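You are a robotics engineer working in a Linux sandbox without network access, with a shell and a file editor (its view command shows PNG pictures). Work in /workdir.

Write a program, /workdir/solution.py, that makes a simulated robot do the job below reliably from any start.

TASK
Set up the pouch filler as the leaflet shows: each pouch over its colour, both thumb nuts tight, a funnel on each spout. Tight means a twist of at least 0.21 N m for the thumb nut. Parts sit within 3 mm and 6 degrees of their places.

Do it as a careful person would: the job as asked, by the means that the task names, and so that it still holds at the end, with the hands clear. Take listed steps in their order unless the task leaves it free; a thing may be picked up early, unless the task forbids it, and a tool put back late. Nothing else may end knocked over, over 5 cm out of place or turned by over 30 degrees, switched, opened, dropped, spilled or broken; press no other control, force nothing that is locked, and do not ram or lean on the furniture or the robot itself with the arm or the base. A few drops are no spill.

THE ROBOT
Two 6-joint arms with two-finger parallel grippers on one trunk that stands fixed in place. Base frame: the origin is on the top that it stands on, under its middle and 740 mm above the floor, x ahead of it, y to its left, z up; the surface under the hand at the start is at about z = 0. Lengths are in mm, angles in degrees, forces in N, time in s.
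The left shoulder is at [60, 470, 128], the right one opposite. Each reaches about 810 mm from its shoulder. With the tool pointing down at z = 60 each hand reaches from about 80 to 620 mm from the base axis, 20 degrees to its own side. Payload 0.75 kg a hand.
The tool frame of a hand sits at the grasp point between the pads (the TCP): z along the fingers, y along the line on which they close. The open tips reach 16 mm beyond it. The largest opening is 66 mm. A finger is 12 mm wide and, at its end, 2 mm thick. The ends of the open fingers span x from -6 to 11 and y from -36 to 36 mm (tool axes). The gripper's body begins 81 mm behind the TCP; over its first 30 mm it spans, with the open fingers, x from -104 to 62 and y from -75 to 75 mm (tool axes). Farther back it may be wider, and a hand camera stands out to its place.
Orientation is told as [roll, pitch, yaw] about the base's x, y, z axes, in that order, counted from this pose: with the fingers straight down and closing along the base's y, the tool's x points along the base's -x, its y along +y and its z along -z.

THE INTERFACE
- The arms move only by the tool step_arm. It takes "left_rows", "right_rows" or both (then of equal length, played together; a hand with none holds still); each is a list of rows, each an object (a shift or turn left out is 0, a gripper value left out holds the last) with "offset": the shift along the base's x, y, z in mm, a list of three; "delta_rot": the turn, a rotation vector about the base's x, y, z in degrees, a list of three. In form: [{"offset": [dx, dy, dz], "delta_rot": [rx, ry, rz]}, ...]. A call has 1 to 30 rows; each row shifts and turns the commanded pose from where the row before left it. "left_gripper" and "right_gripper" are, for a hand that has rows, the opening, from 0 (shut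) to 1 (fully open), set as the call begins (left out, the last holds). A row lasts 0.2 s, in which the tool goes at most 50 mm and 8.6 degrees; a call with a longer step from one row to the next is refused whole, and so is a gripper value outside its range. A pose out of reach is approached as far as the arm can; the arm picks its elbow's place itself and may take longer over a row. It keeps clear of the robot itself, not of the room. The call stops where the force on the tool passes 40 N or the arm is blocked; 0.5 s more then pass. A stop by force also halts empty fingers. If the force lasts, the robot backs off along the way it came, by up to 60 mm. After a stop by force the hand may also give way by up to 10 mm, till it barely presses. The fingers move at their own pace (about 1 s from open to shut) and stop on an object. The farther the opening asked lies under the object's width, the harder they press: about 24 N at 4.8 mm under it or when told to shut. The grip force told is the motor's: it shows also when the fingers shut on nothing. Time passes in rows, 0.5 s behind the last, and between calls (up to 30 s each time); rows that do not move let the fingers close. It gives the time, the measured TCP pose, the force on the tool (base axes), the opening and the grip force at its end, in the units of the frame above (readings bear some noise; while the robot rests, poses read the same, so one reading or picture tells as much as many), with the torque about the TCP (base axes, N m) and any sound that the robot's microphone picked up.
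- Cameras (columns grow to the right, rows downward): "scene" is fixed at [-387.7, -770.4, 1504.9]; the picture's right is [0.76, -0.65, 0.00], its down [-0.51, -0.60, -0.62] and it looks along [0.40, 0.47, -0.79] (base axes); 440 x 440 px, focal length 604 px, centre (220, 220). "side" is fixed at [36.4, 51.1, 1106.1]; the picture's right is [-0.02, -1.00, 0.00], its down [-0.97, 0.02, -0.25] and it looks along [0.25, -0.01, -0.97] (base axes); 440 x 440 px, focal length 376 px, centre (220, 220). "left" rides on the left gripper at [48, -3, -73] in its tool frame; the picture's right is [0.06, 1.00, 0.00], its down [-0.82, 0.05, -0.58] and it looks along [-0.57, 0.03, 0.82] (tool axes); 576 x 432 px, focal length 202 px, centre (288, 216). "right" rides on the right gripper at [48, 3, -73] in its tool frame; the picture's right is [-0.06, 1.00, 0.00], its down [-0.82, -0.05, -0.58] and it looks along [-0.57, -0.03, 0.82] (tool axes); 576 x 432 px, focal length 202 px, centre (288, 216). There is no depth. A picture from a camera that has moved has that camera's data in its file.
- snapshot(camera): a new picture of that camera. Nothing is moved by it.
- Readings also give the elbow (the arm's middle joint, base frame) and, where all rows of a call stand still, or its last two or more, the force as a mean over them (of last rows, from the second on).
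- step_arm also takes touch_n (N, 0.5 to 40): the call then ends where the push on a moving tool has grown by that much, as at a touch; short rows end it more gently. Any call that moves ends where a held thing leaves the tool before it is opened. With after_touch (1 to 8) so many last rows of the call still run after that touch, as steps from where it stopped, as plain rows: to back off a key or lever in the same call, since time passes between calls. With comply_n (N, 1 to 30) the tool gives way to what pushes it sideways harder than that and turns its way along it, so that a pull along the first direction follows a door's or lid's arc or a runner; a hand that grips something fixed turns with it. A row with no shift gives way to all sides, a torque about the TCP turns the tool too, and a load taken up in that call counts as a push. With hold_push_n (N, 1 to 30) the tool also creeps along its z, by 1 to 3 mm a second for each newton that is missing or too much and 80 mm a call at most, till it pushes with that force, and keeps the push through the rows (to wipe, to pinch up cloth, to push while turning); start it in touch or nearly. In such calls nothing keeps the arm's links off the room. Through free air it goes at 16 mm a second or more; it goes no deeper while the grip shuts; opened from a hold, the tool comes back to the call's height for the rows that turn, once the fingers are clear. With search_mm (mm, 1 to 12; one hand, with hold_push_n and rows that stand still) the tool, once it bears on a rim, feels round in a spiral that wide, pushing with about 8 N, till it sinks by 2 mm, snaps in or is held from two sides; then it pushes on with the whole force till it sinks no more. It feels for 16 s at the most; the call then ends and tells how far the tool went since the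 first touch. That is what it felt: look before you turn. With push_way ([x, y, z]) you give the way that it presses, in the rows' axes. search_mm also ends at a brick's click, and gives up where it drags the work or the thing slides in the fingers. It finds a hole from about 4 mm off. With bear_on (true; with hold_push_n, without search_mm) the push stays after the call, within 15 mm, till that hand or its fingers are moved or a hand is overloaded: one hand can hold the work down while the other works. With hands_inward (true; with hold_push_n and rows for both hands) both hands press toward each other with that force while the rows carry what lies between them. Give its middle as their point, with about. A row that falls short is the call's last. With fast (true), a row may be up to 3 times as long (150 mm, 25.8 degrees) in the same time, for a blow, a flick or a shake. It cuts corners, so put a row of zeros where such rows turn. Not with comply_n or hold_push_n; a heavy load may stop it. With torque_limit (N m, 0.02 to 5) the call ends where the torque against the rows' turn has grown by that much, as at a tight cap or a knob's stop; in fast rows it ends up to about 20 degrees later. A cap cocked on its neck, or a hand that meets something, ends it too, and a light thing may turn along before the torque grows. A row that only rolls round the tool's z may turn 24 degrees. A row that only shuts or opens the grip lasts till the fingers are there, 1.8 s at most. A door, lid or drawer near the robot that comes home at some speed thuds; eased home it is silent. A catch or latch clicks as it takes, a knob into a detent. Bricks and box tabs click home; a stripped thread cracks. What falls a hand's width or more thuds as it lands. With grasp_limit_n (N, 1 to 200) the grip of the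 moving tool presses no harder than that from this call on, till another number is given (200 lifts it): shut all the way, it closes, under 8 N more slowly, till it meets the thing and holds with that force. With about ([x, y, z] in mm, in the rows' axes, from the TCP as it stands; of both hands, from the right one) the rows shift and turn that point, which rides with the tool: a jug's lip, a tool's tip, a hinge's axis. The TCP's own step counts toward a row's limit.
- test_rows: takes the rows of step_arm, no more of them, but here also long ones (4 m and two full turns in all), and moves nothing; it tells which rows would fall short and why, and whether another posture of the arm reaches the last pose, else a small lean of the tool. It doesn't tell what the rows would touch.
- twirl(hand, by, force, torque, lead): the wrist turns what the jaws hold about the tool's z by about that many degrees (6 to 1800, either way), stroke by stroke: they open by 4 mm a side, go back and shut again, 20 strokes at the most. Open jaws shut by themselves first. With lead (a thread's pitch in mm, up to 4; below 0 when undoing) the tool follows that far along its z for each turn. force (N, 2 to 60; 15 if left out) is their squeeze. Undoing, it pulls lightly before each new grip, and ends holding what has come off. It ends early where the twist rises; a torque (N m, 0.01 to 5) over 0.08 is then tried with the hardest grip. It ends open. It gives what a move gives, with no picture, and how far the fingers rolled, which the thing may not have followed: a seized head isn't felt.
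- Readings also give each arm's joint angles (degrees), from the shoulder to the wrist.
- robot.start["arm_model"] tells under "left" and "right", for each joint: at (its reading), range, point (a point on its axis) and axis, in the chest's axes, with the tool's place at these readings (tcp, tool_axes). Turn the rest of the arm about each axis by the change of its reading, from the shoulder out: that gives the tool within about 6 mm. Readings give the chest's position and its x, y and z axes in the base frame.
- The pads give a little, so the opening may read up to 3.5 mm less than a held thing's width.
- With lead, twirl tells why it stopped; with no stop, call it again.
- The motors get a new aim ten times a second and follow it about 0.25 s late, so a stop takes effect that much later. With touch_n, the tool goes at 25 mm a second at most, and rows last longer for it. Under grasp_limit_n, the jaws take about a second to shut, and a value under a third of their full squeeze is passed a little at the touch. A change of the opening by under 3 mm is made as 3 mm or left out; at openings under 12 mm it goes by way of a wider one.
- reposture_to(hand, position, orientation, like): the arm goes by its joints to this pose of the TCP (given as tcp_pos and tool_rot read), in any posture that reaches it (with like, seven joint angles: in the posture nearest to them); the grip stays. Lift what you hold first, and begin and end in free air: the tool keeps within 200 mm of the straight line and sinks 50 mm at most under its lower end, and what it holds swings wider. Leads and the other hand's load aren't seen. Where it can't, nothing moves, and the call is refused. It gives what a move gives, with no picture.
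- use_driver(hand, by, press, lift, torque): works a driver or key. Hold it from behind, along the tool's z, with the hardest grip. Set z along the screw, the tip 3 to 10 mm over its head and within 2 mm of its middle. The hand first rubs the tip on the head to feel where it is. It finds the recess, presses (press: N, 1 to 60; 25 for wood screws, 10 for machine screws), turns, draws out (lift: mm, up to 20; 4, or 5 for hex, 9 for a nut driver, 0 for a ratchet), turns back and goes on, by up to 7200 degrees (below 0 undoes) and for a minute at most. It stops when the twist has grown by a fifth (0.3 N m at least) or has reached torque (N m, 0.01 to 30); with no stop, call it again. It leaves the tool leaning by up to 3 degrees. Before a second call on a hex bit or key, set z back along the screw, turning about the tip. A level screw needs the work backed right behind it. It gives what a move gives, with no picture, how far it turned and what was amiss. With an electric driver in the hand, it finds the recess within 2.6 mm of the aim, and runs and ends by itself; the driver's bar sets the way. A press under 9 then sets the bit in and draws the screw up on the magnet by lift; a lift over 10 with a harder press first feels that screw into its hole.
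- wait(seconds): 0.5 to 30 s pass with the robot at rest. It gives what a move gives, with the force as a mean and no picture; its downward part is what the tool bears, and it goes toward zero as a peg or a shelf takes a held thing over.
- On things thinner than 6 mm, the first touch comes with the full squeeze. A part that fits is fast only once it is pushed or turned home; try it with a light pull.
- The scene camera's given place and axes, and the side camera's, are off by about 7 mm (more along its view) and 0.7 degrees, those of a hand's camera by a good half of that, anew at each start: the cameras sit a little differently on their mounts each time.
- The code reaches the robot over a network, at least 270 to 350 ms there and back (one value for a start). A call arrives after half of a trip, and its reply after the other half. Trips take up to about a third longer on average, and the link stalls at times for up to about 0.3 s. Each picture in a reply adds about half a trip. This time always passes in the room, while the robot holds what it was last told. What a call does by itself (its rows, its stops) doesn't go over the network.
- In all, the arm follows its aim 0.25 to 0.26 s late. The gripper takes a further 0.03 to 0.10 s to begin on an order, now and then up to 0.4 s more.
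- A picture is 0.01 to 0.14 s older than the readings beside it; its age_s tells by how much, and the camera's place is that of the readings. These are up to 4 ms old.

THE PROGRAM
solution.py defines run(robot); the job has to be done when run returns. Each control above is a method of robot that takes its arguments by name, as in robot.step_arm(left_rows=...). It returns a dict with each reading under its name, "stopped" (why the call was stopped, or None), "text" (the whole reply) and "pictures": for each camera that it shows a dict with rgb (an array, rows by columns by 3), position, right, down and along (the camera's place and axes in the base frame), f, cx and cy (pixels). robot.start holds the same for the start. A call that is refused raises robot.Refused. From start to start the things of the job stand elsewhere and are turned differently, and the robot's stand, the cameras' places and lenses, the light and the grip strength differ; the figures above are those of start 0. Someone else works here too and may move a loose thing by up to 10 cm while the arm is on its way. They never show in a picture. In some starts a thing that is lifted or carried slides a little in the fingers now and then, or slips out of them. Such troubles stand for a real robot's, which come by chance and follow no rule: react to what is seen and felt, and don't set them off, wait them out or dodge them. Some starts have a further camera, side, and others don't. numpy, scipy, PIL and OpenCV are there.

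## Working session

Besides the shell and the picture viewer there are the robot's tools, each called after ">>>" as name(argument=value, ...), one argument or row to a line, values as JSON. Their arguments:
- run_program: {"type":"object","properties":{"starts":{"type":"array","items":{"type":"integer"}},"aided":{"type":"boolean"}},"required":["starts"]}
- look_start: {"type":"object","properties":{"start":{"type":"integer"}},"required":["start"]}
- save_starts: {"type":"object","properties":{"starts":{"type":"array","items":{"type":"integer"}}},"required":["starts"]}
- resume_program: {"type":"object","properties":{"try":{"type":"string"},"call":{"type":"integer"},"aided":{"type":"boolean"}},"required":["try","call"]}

Start 0 reads:
time: 0.0
left_tcp_pos: [299.7, 187.0, 246.9]
left_tool_rot: [0.6, 0.5, -0.2]
left_force: [0.7, 0.1, 0.4]
left_wrist_torque: [0.0, -0.01, -0.02]
left_gripper_width: 65.9
left_finger_force: 0.2
left_joint angles: [49.7, 2.9, 0.0, 82.9, 0.0, 95.0, 49.5]
left_elbow: [108.0, 413.0, 425.1]
right_tcp_pos: [349.6, -47.8, 215.9]
right_tool_rot: [-0.7, 0.6, 0.2]
right_force: [-0.1, 0.0, -0.4]
right_wrist_torque: [0.0, 0.03, 0.0]
right_gripper_width: 65.9
right_finger_force: 0.0
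right_joint angles: [55.5, 36.7, 0.0, 37.3, 0.1, 106.9, 55.3]
right_elbow: [188.1, -283.0, 333.1]
chest position: [-0.2, 0.2, 128.1]
chest axes: [[1.0, 0.0, 0.0], [0.0, 1.0, 0.0], [0.0, 0.0, 1.0]]
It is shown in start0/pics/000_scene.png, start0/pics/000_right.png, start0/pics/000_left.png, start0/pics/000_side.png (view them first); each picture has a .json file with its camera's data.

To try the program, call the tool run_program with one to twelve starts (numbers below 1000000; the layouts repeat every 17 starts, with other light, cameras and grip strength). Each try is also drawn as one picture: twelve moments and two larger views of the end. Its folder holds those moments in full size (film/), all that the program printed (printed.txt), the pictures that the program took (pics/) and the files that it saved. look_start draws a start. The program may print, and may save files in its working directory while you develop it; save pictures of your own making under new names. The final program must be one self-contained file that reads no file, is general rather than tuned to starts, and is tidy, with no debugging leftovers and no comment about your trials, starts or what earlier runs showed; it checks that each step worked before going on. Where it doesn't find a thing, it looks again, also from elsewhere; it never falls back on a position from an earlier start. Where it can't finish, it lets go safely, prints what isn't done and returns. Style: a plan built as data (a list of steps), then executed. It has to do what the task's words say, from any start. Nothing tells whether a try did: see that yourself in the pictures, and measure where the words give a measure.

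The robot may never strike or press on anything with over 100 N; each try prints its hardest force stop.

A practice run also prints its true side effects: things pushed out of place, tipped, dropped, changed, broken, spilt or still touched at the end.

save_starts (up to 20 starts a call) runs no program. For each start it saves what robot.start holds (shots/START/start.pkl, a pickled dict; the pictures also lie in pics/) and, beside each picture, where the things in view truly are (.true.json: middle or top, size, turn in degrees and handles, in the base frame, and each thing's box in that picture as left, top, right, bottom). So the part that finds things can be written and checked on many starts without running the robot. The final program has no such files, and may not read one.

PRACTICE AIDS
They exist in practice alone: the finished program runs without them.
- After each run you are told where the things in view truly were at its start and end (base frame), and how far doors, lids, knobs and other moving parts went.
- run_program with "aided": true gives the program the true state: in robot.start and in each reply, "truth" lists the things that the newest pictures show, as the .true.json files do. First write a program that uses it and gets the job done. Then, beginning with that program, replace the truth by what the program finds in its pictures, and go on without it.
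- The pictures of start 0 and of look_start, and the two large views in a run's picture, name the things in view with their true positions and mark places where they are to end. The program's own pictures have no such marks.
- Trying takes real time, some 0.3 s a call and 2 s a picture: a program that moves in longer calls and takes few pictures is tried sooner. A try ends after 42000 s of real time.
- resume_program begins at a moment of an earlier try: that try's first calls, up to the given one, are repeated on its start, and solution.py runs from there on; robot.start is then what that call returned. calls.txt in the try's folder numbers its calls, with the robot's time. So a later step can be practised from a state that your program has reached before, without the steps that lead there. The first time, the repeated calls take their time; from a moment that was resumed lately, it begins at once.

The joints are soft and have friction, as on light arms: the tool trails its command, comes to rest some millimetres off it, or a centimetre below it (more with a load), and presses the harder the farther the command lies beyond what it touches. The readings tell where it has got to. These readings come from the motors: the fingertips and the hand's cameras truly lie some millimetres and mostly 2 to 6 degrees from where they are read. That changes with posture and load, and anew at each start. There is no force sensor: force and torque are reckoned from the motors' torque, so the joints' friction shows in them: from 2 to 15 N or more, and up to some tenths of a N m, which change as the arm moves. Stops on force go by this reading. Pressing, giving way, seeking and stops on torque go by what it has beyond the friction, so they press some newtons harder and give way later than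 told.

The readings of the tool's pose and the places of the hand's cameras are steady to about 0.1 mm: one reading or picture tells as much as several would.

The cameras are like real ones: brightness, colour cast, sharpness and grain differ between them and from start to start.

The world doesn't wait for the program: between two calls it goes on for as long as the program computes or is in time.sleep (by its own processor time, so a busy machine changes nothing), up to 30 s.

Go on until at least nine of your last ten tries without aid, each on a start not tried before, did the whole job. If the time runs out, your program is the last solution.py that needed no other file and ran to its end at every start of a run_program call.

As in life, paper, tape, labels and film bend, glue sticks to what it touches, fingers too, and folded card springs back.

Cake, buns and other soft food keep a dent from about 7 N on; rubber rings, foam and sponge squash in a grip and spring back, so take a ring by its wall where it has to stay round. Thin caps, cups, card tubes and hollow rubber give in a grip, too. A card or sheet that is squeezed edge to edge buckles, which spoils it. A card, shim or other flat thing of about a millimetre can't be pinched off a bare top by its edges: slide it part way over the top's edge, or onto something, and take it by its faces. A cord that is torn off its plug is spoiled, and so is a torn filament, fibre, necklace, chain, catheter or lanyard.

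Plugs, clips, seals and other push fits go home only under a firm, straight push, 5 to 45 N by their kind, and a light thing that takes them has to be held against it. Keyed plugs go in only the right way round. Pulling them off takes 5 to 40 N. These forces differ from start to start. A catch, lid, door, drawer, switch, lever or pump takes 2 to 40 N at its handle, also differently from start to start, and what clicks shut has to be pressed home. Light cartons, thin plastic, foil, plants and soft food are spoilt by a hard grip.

```bash
cd /workdir; ls -laR . | head -60; nproc; free -g; python3 -c "import cv2, scipy, numpy; print(cv2.__version__, scipy.__version__, numpy.__version__)"
```

```text
.:
total 16
drwxr-xr-x  4 agent agent 4096 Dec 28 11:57 .
drwxr-xr-x 22 root  root  4096 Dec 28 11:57 ..
drwxr-xr-x  2 agent agent 4096 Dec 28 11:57 pics
drwxr-xr-x  3 agent agent 4096 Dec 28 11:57 start0

./pics:
total 8
drwxr-xr-x 2 agent agent 4096 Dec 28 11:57 .
drwxr-xr-x 4 agent agent 4096 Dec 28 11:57 ..

./start0:
total 12
drwxr-xr-x 3 agent agent 4096 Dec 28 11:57 .
drwxr-xr-x 4 agent agent 4096 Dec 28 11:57 ..
drwxr-xr-x 2 agent agent 4096 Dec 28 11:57 pics

./start0/pics:
total 1424
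drwxr-xr-x 2 agent agent   4096 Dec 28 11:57 .
drwxr-xr-x 3 agent agent   4096 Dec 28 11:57 ..
-rw-r--r-- 1 agent agent    194 Jan  1  1970 000_left.json
-rw-r--r-- 1 agent agent 335840 Jan  1  1970 000_left.png
-rw-r--r-- 1 agent agent    196 Jan  1  1970 000_right.json
-rw-r--r-- 1 agent agent 419273 Jan  1  1970 000_right.png
-rw-r--r-- 1 agent agent    197 Jan  1  1970 000_scene.json
-rw-r--r-- 1 agent agent 348863 Jan  1  1970 000_scene.png
-rw-r--r-- 1 agent agent    195 Jan  1  1970 000_side.json
-rw-r--r-- 1 agent agent 322099 Jan  1  1970 000_side.png
2
               total        used        free      shared  buff/cache   available
Mem:               3           0           3           0           0           3
Swap:              0           0           0
4.12.0 1.16.1 2.3.5
```

View /workdir/start0/pics/000_scene.png

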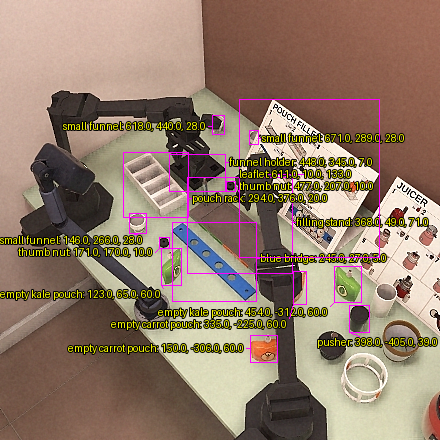

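View /workdir/start0/pics/000_side.png

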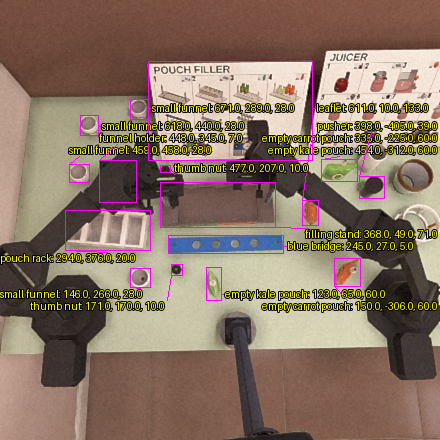

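View /workdir/start0/pics/000_left.png

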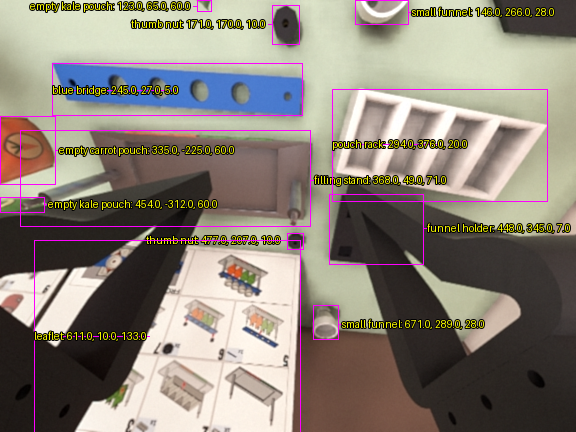

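View /workdir/start0/pics/000_right.png

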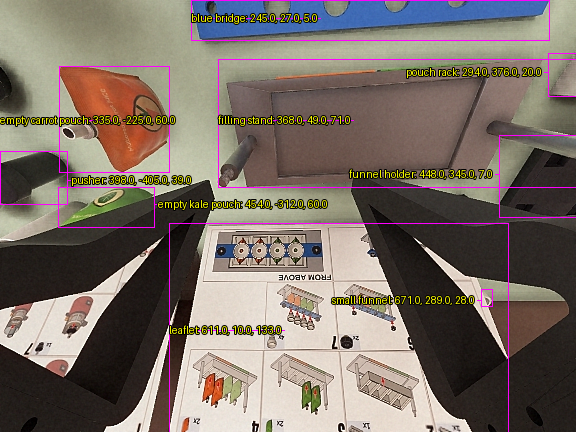

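>>> save_starts(
  starts=[0,1,2,3,4,5,6,7,8,9,10,11,12,13,14,15,16],
)

```text
shots/0: start.pkl, pics/000_scene.true.json, pics/000_right.true.json, pics/000_left.true.json, pics/000_side.true.json
shots/1: start.pkl, pics/000_scene.true.json, pics/000_right.true.json, pics/000_left.true.json, pics/000_side.true.json
shots/2: start.pkl, pics/000_scene.true.json, pics/000_right.true.json, pics/000_left.true.json, pics/000_side.true.json
shots/3: start.pkl, pics/000_scene.true.json, pics/000_right.true.json, pics/000_left.true.json, pics/000_side.true.json
shots/4: start.pkl, pics/000_scene.true.json, pics/000_right.true.json, pics/000_left.true.json, pics/000_side.true.json
shots/5: start.pkl, pics/000_scene.true.json, pics/000_right.true.json, pics/000_left.true.json, pics/000_side.true.json
shots/6: start.pkl, pics/000_scene.true.json, pics/000_right.true.json, pics/000_left.true.json, pics/000_side.true.json
shots/7: start.pkl, pics/000_scene.true.json, pics/000_right.true.json, pics/000_left.true.json, pics/000_side.true.json
shots/8: start.pkl, pics/000_scene.true.json, pics/000_right.true.json, pics/000_left.true.json, pics/000_side.true.json
shots/9: start.pkl, pics/000_scene.true.json, pics/000_right.true.json, pics/000_left.true.json, pics/000_side.true.json
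shots/10: start.pkl, pics/000_scene.true.json, pics/000_right.true.json, pics/000_left.true.json, pics/000_side.true.json
shots/11: start.pkl, pics/000_scene.true.json, pics/000_right.true.json, pics/000_left.true.json, pics/000_side.true.json
shots/12: start.pkl, pics/000_scene.true.json, pics/000_right.true.json, pics/000_left.true.json, pics/000_side.true.json
shots/13: start.pkl, pics/000_scene.true.json, pics/000_right.true.json, pics/000_left.true.json, pics/000_side.true.json
shots/14: start.pkl, pics/000_scene.true.json, pics/000_right.true.json, pics/000_left.true.json, pics/000_side.true.json
shots/15: start.pkl, pics/000_scene.true.json, pics/000_right.true.json, pics/000_left.true.json, pics/000_side.true.json
shots/16: start.pkl, pics/000_scene.true.json, pics/000_right.true.json, pics/000_left.true.json, pics/000_side.true.json
```

```bash
cd /workdir; cat start0/pics/*.json; ls -R shots | head -50
```

```text
{"position": [251.7, 183.6, 319.8], "right": [-0.0552, 0.9984, 0.0118], "down": [0.8227, 0.0388, 0.5673], "along": [0.5659, 0.041, -0.8235], "f": 202.4, "cx": 288.0, "cy": 216.0, "age_s": 0.019}{"position": [302.7, -42.9, 290.4], "right": [0.057, 0.9983, -0.0125], "down": [0.8233, -0.0399, 0.5662], "along": [0.5648, -0.0425, -0.8242], "f": 202.4, "cx": 288.0, "cy": 216.0, "age_s": 0.027}{"position": [-387.7, -770.4, 1504.9], "right": [0.7592, -0.6509, 0.0], "down": [-0.512, -0.5971, -0.6175], "along": [0.4019, 0.4688, -0.7866], "f": 604.4, "cx": 220.0, "cy": 220.0, "age_s": 0.073}{"position": [36.4, 51.1, 1106.1], "right": [-0.0213, -0.9998, 0.0], "down": [-0.9692, 0.0206, -0.2455], "along": [0.2454, -0.0052, -0.9694], "f": 375.5, "cx": 220.0, "cy": 220.0, "age_s": 0.055}shots:
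0
1
10
11
12
13
14
15
16
2
3
4
5
6
7
8
9

shots/0:
pics
start.pkl

shots/0/pics:
000_left.json
000_left.png
000_left.true.json
000_right.json
000_right.png
000_right.true.json
000_scene.json
000_scene.png
000_scene.true.json
000_side.json
000_side.png
000_side.true.json

shots/1:
pics
start.pkl

shots/1/pics:
000_left.json
000_left.png
000_left.true.json
000_right.json
000_right.png
000_right.true.json
000_scene.json
000_scene.png
```

```bash
cd /workdir; cat shots/0/pics/000_scene.true.json; echo; python3 -c "
import pickle
d=pickle.load(open('shots/0/start.pkl','rb'))
for k,v in d.items():
    if k=='pictures':
        for c,p in v.items(): print(c,{a:(b if a!='rgb' else b.shape) for a,b in p.items()})
    else: print(k,repr(v))
"
```

```text
{"time_s": 0.0, "things": [{"name": "filling stand", "centre": [368.0, 49.0, 71.0], "size": [335.0, 131.0, 141.0], "yaw": -89.0, "tilt": 0, "foot_top_z": [0.0, 141.0], "box": [187, 177, 292, 273]}, {"name": "pouch rack", "centre": [294.0, 376.0, 20.0], "size": [236.0, 103.0, 40.0], "yaw": -96.0, "tilt": 0, "foot_top_z": [0.0, 40.0], "box": [123, 152, 188, 217]}, {"name": "blue bridge", "centre": [245.0, 27.0, 5.0], "size": [336.0, 44.0, 10.0], "yaw": -89.0, "tilt": 0, "foot_top_z": [0.0, 10.0], "box": [172, 222, 256, 301]}, {"name": "empty kale pouch", "centre": [123.0, 65.0, 60.0], "size": [89.0, 36.0, 119.0], "yaw": 15.0, "tilt": 0, "foot_top_z": [0.0, 119.0], "box": [161, 248, 181, 285]}, {"name": "small funnel", "centre": [459.0, 458.0, 28.0], "size": [52.0, 52.0, 56.0], "yaw": 87.0, "tilt": 0, "foot_top_z": [0.0, 56.0]}, {"name": "empty kale pouch", "centre": [454.0, -312.0, 60.0], "size": [89.0, 36.0, 119.0], "yaw": -89.0, "tilt": 0, "foot_top_z": [0.0, 119.0], "box": [334, 266, 361, 302]}, {"name": "small funnel", "centre":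 [671.0, 289.0, 28.0], "size": [52.0, 52.0, 56.0], "yaw": -48.0, "tilt": 0, "foot_top_z": [0.0, 56.0], "box": [249, 130, 258, 144]}, {"name": "empty carrot pouch", "centre": [150.0, -306.0, 60.0], "size": [89.0, 36.0, 119.0], "yaw": 144.0, "tilt": 0, "foot_top_z": [0.0, 119.0], "box": [250, 335, 277, 362]}, {"name": "small funnel", "centre": [146.0, 266.0, 28.0], "size": [52.0, 52.0, 56.0], "yaw": -176.0, "tilt": 0, "foot_top_z": [0.0, 56.0], "box": [129, 213, 146, 233]}, {"name": "empty carrot pouch", "centre": [335.0, -225.0, 60.0], "size": [89.0, 36.0, 119.0], "yaw": -176.0, "tilt": 0, "foot_top_z": [0.0, 119.0], "box": [293, 271, 306, 304]}, {"name": "small funnel", "centre": [618.0, 440.0, 28.0], "size": [52.0, 52.0, 56.0], "yaw": -162.0, "tilt": 0, "foot_top_z": [0.0, 56.0], "box": [212, 115, 224, 134]}, {"name": "thumb nut", "centre": [171.0, 170.0, 10.0], "size": [31.0, 31.0, 19.0], "yaw": -46.0, "tilt": 0, "foot_top_z": [0.0, 19.0], "box": [159, 237, 169, 248]}, {"name": "thumb nut", "centre": [477.0, 207.0, 10.0], "size": [31.0, 31.0, 19.0], "yaw": 76.0, "tilt": 0, "foot_top_z": [0.0, 19.0], "box": [226, 181, 235, 191]}, {"name": "leaflet", "centre": [611.0, 10.0, 133.0], "size": [420.0, 193.0, 265.0], "yaw": -90.0, "tilt": 0, "foot_top_z": [0.0, 265.0], "box": [239, 99, 379, 257]}, {"name": "funnel holder", "centre": [448.0, 345.0, 7.0], "size": [135.0, 135.0, 14.0], "yaw": -90.0, "tilt": 0, "foot_top_z": [0.0, 14.0], "box": [169, 154, 225, 191]}, {"name": "pusher", "centre": [398.0, -405.0, 39.0], "size": [50.0, 50.0, 78.0], "yaw": -90.0, "tilt": 0, "foot_top_z": [0.0, 78.0], "box": [349, 305, 369, 332]}]}
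stopped None
text 'time: 0.0\nleft_tcp_pos: [299.7, 187.0, 246.9]\nleft_tool_rot: [0.6, 0.5, -0.2]\nleft_force: [0.7, 0.1, 0.4]\nleft_wrist_torque: [0.0, -0.01, -0.02]\nleft_gripper_width: 65.9\nleft_finger_force: 0.2\nleft_joint angles: [49.7, 2.9, 0.0, 82.9, 0.0, 95.0, 49.5]\nleft_elbow: [108.0, 413.0, 425.1]\nright_tcp_pos: [349.6, -47.8, 215.9]\nright_tool_rot: [-0.7, 0.6, 0.2]\nright_force: [-0.1, 0.0, -0.4]\nright_wrist_torque: [0.0, 0.03, 0.0]\nright_gripper_width: 65.9\nright_finger_force: 0.0\nright_joint angles: [55.5, 36.7, 0.0, 37.3, 0.1, 106.9, 55.3]\nright_elbow: [188.1, -283.0, 333.1]\nchest position: [-0.2, 0.2, 128.1]\nchest axes: [[1.0, 0.0, 0.0], [0.0, 1.0, 0.0], [0.0, 0.0, 1.0]]'
time 0.0
left_tcp_pos [299.7, 187.0, 246.9]
left_tool_rot [0.6, 0.5, -0.2]
left_force [0.7, 0.1, 0.4]
left_wrist_torque [0.0, -0.01, -0.02]
left_gripper_width 65.9
left_finger_force 0.2
left_joint angles [49.7, 2.9, 0.0, 82.9, 0.0, 95.0, 49.5]
left_elbow [108.0, 413.0, 425.1]
right_tcp_pos [349.6, -47.8, 215.9]
right_tool_rot [-0.7, 0.6, 0.2]
right_force [-0.1, 0.0, -0.4]
right_wrist_torque [0.0, 0.03, 0.0]
right_gripper_width 65.9
right_finger_force 0.0
right_joint angles [55.5, 36.7, 0.0, 37.3, 0.1, 106.9, 55.3]
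right_elbow [188.1, -283.0, 333.1]
chest position [-0.2, 0.2, 128.1]
chest axes [[1.0, 0.0, 0.0], [0.0, 1.0, 0.0], [0.0, 0.0, 1.0]]
scene {'position': array([-387.7, -770.4, 1504.9]), 'right': array([ 0.7592, -0.6509,  0.    ]), 'down': array([-0.512 , -0.5971, -0.6175]), 'along': array([ 0.4019,  0.4688, -0.7866]), 'f': 604.4, 'cx': 220.0, 'cy': 220.0, 'age_s': 0.073, 'rgb': (440, 440, 3)}
right {'position': array([302.7, -42.9, 290.4]), 'right': array([ 0.057 ,  0.9983, -0.0125]), 'down': array([ 0.8233, -0.0399,  0.5662]), 'along': array([ 0.5648, -0.0425, -0.8242]), 'f': 202.4, 'cx': 288.0, 'cy': 216.0, 'age_s': 0.027, 'rgb': (432, 576, 3)}
left {'position': array([251.7, 183.6, 319.8]), 'right': array([-0.0552,  0.9984,  0.0118]), 'down': array([0.8227, 0.0388, 0.5673]), 'along': array([ 0.5659,  0.041 , -0.8235]), 'f': 202.4, 'cx': 288.0, 'cy': 216.0, 'age_s': 0.019, 'rgb': (432, 576, 3)}
side {'position': array([  36.4,   51.1, 1106.1]), 'right': array([-0.0213, -0.9998,  0.    ]), 'down': array([-0.9692,  0.0206, -0.2455]), 'along': array([ 0.2454, -0.0052, -0.9694]), 'f': 375.5, 'cx': 220.0, 'cy': 220.0, 'age_s': 0.055, 'rgb': (440, 440, 3)}
arm_model {'left': {'at': [49.71, 2.89, 0.0, 82.92, 0.04, 94.98, 49.5], 'range': [[-175.0, 175.0], [-104.0, 70.0], [0.0, 0.0], [2.0, 178.0], [-175.0, 175.0], [-105.0, 126.0], [-175.0, 175.0]], 'point': [[60.0, 470.0, -48.0], [60.0, 470.0, 0.0], [60.0, 470.0, 0.0], [108.2, 413.1, 296.7], [237.2, 261.0, 311.3], [301.7, 184.9, 318.6], [300.7, 185.9, 213.9]], 'axis': [[0.0, 0.0, -1.0], [0.7628, 0.6466, 0.0], [0.0, 0.0, 0.0], [0.7628, 0.6466, 0.0], [-0.6449, 0.7608, -0.0731], [0.7628, 0.6466, -0.0008], [0.0094, -0.0099, 0.9999]], 'slides': [False, False, False, False, False, False, False], 'tcp': [299.9, 186.9, 118.9], 'tool_axes':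 [[-1.0, 0.003, 0.0087], [0.0031, 0.9999, 0.0099], [-0.0086, 0.0099, -0.9999]]}, 'right': {'at': [55.54, 36.69, 0.0, 37.34, 0.08, 106.94, 55.29], 'range': [[-175.0, 175.0], [-104.0, 70.0], [0.0, 0.0], [2.0, 178.0], [-175.0, 175.0], [-105.0, 126.0], [-175.0, 175.0]], 'point': [[60.0, -470.0, -48.0], [60.0, -470.0, 0.0], [60.0, -470.0, 0.0], [188.4, -282.8, 205.0], [297.2, -124.3, 260.1], [351.6, -45.0, 287.6], [350.5, -46.4, 182.8]], 'axis': [[0.0, 0.0, 1.0], [-0.8245, 0.5659, 0.0], [0.0, 0.0, 0.0], [-0.8245, 0.5659, 0.0], [0.544, 0.7927, 0.2751], [-0.8247, 0.5655, 0.0014], [-0.0107, -0.0131, -0.9999]], 'slides': [False, False, False, False, False, False, False], 'tcp': [349.6, -47.7, 87.9], 'tool_axes': [[-0.9999, -0.0038, 0.01], [-0.0039, 0.9999, -0.0131], [-0.0099, -0.0131, -0.9999]]}}
```

```bash
cd /workdir; mkdir -p v; python3 -c "
from PIL import Image
for n in ['scene','side','left','right']:
    im=Image.open(f'shots/0/pics/000_{n}.png'); im.resize((im.width*3,im.height*3),Image.LANCZOS).save(f'v/{n}.png')
"
```

```text
(no output)
```

View /workdir/v/scene.png

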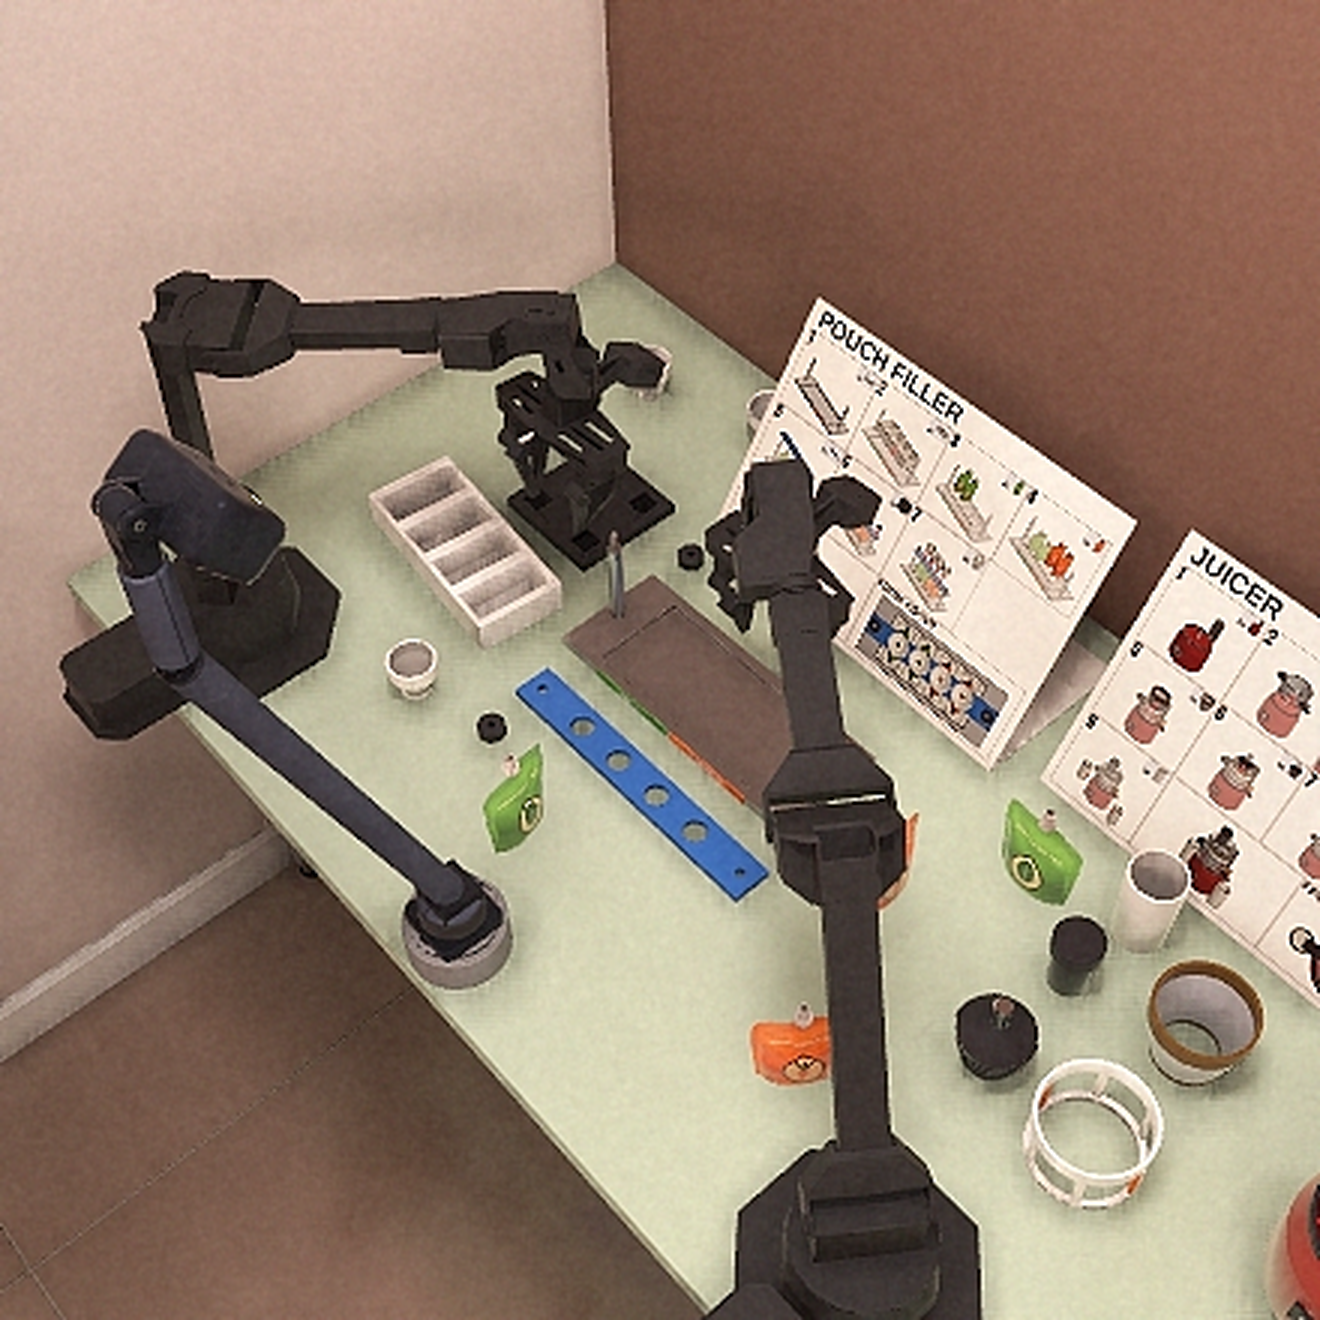

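View /workdir/v/side.png

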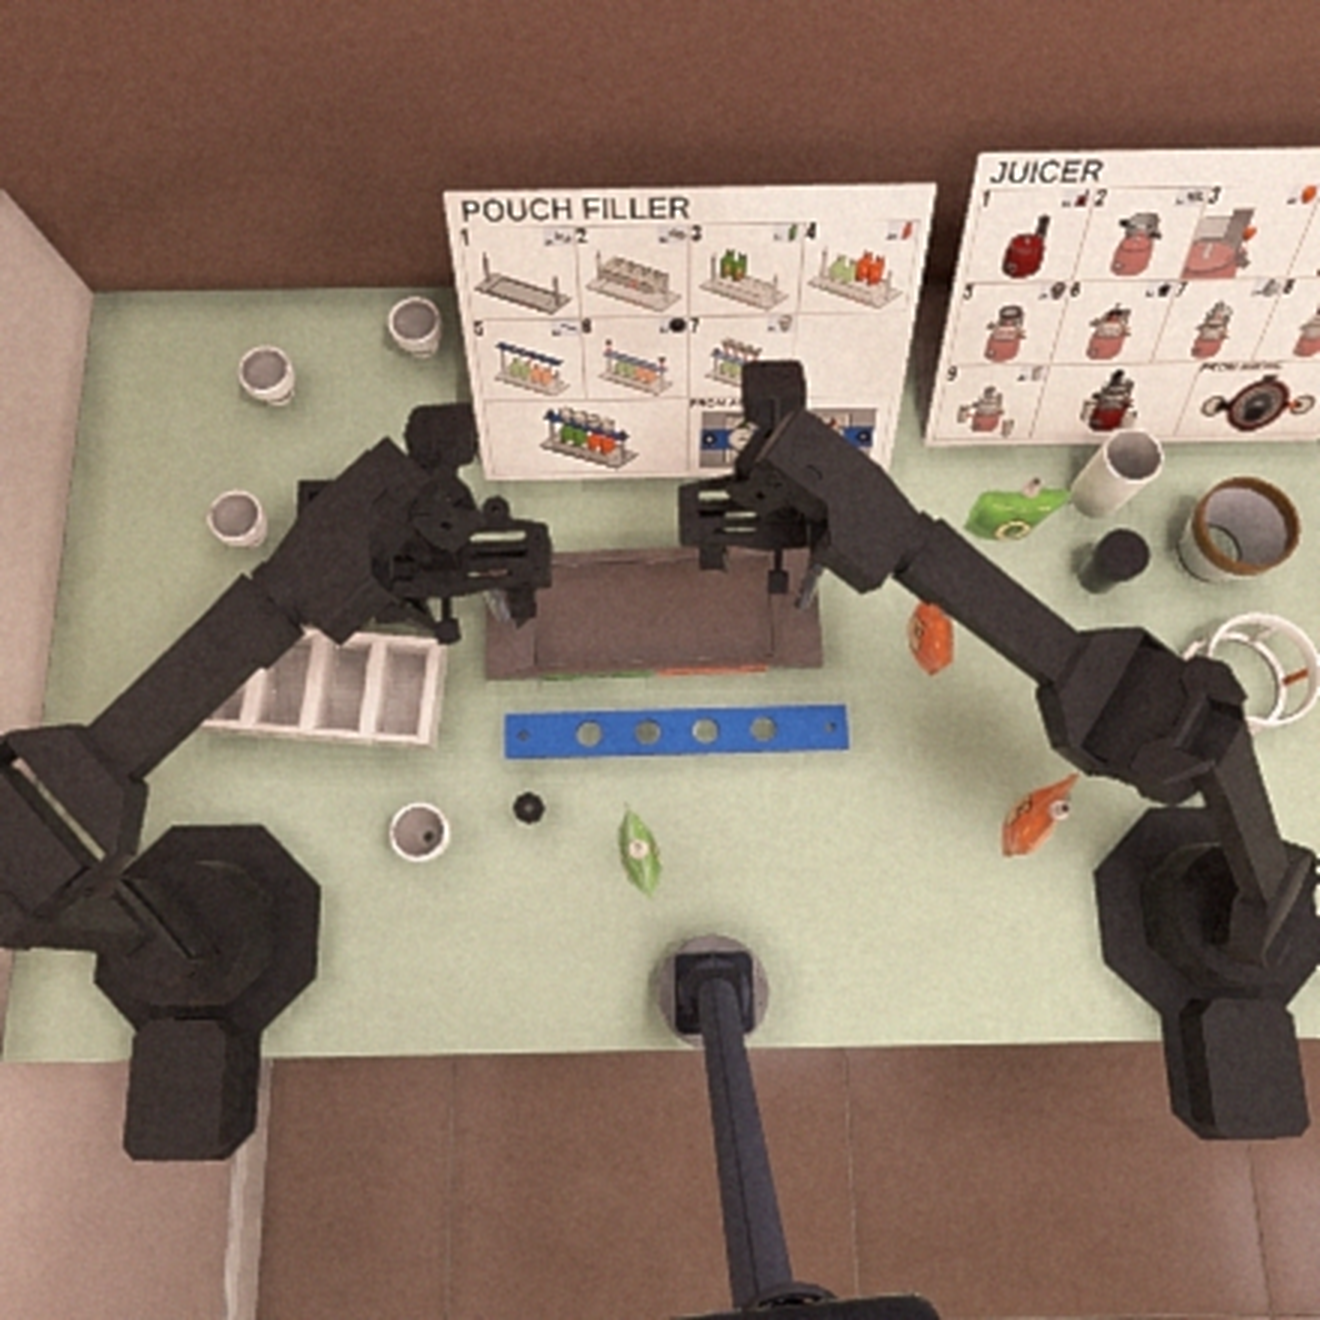

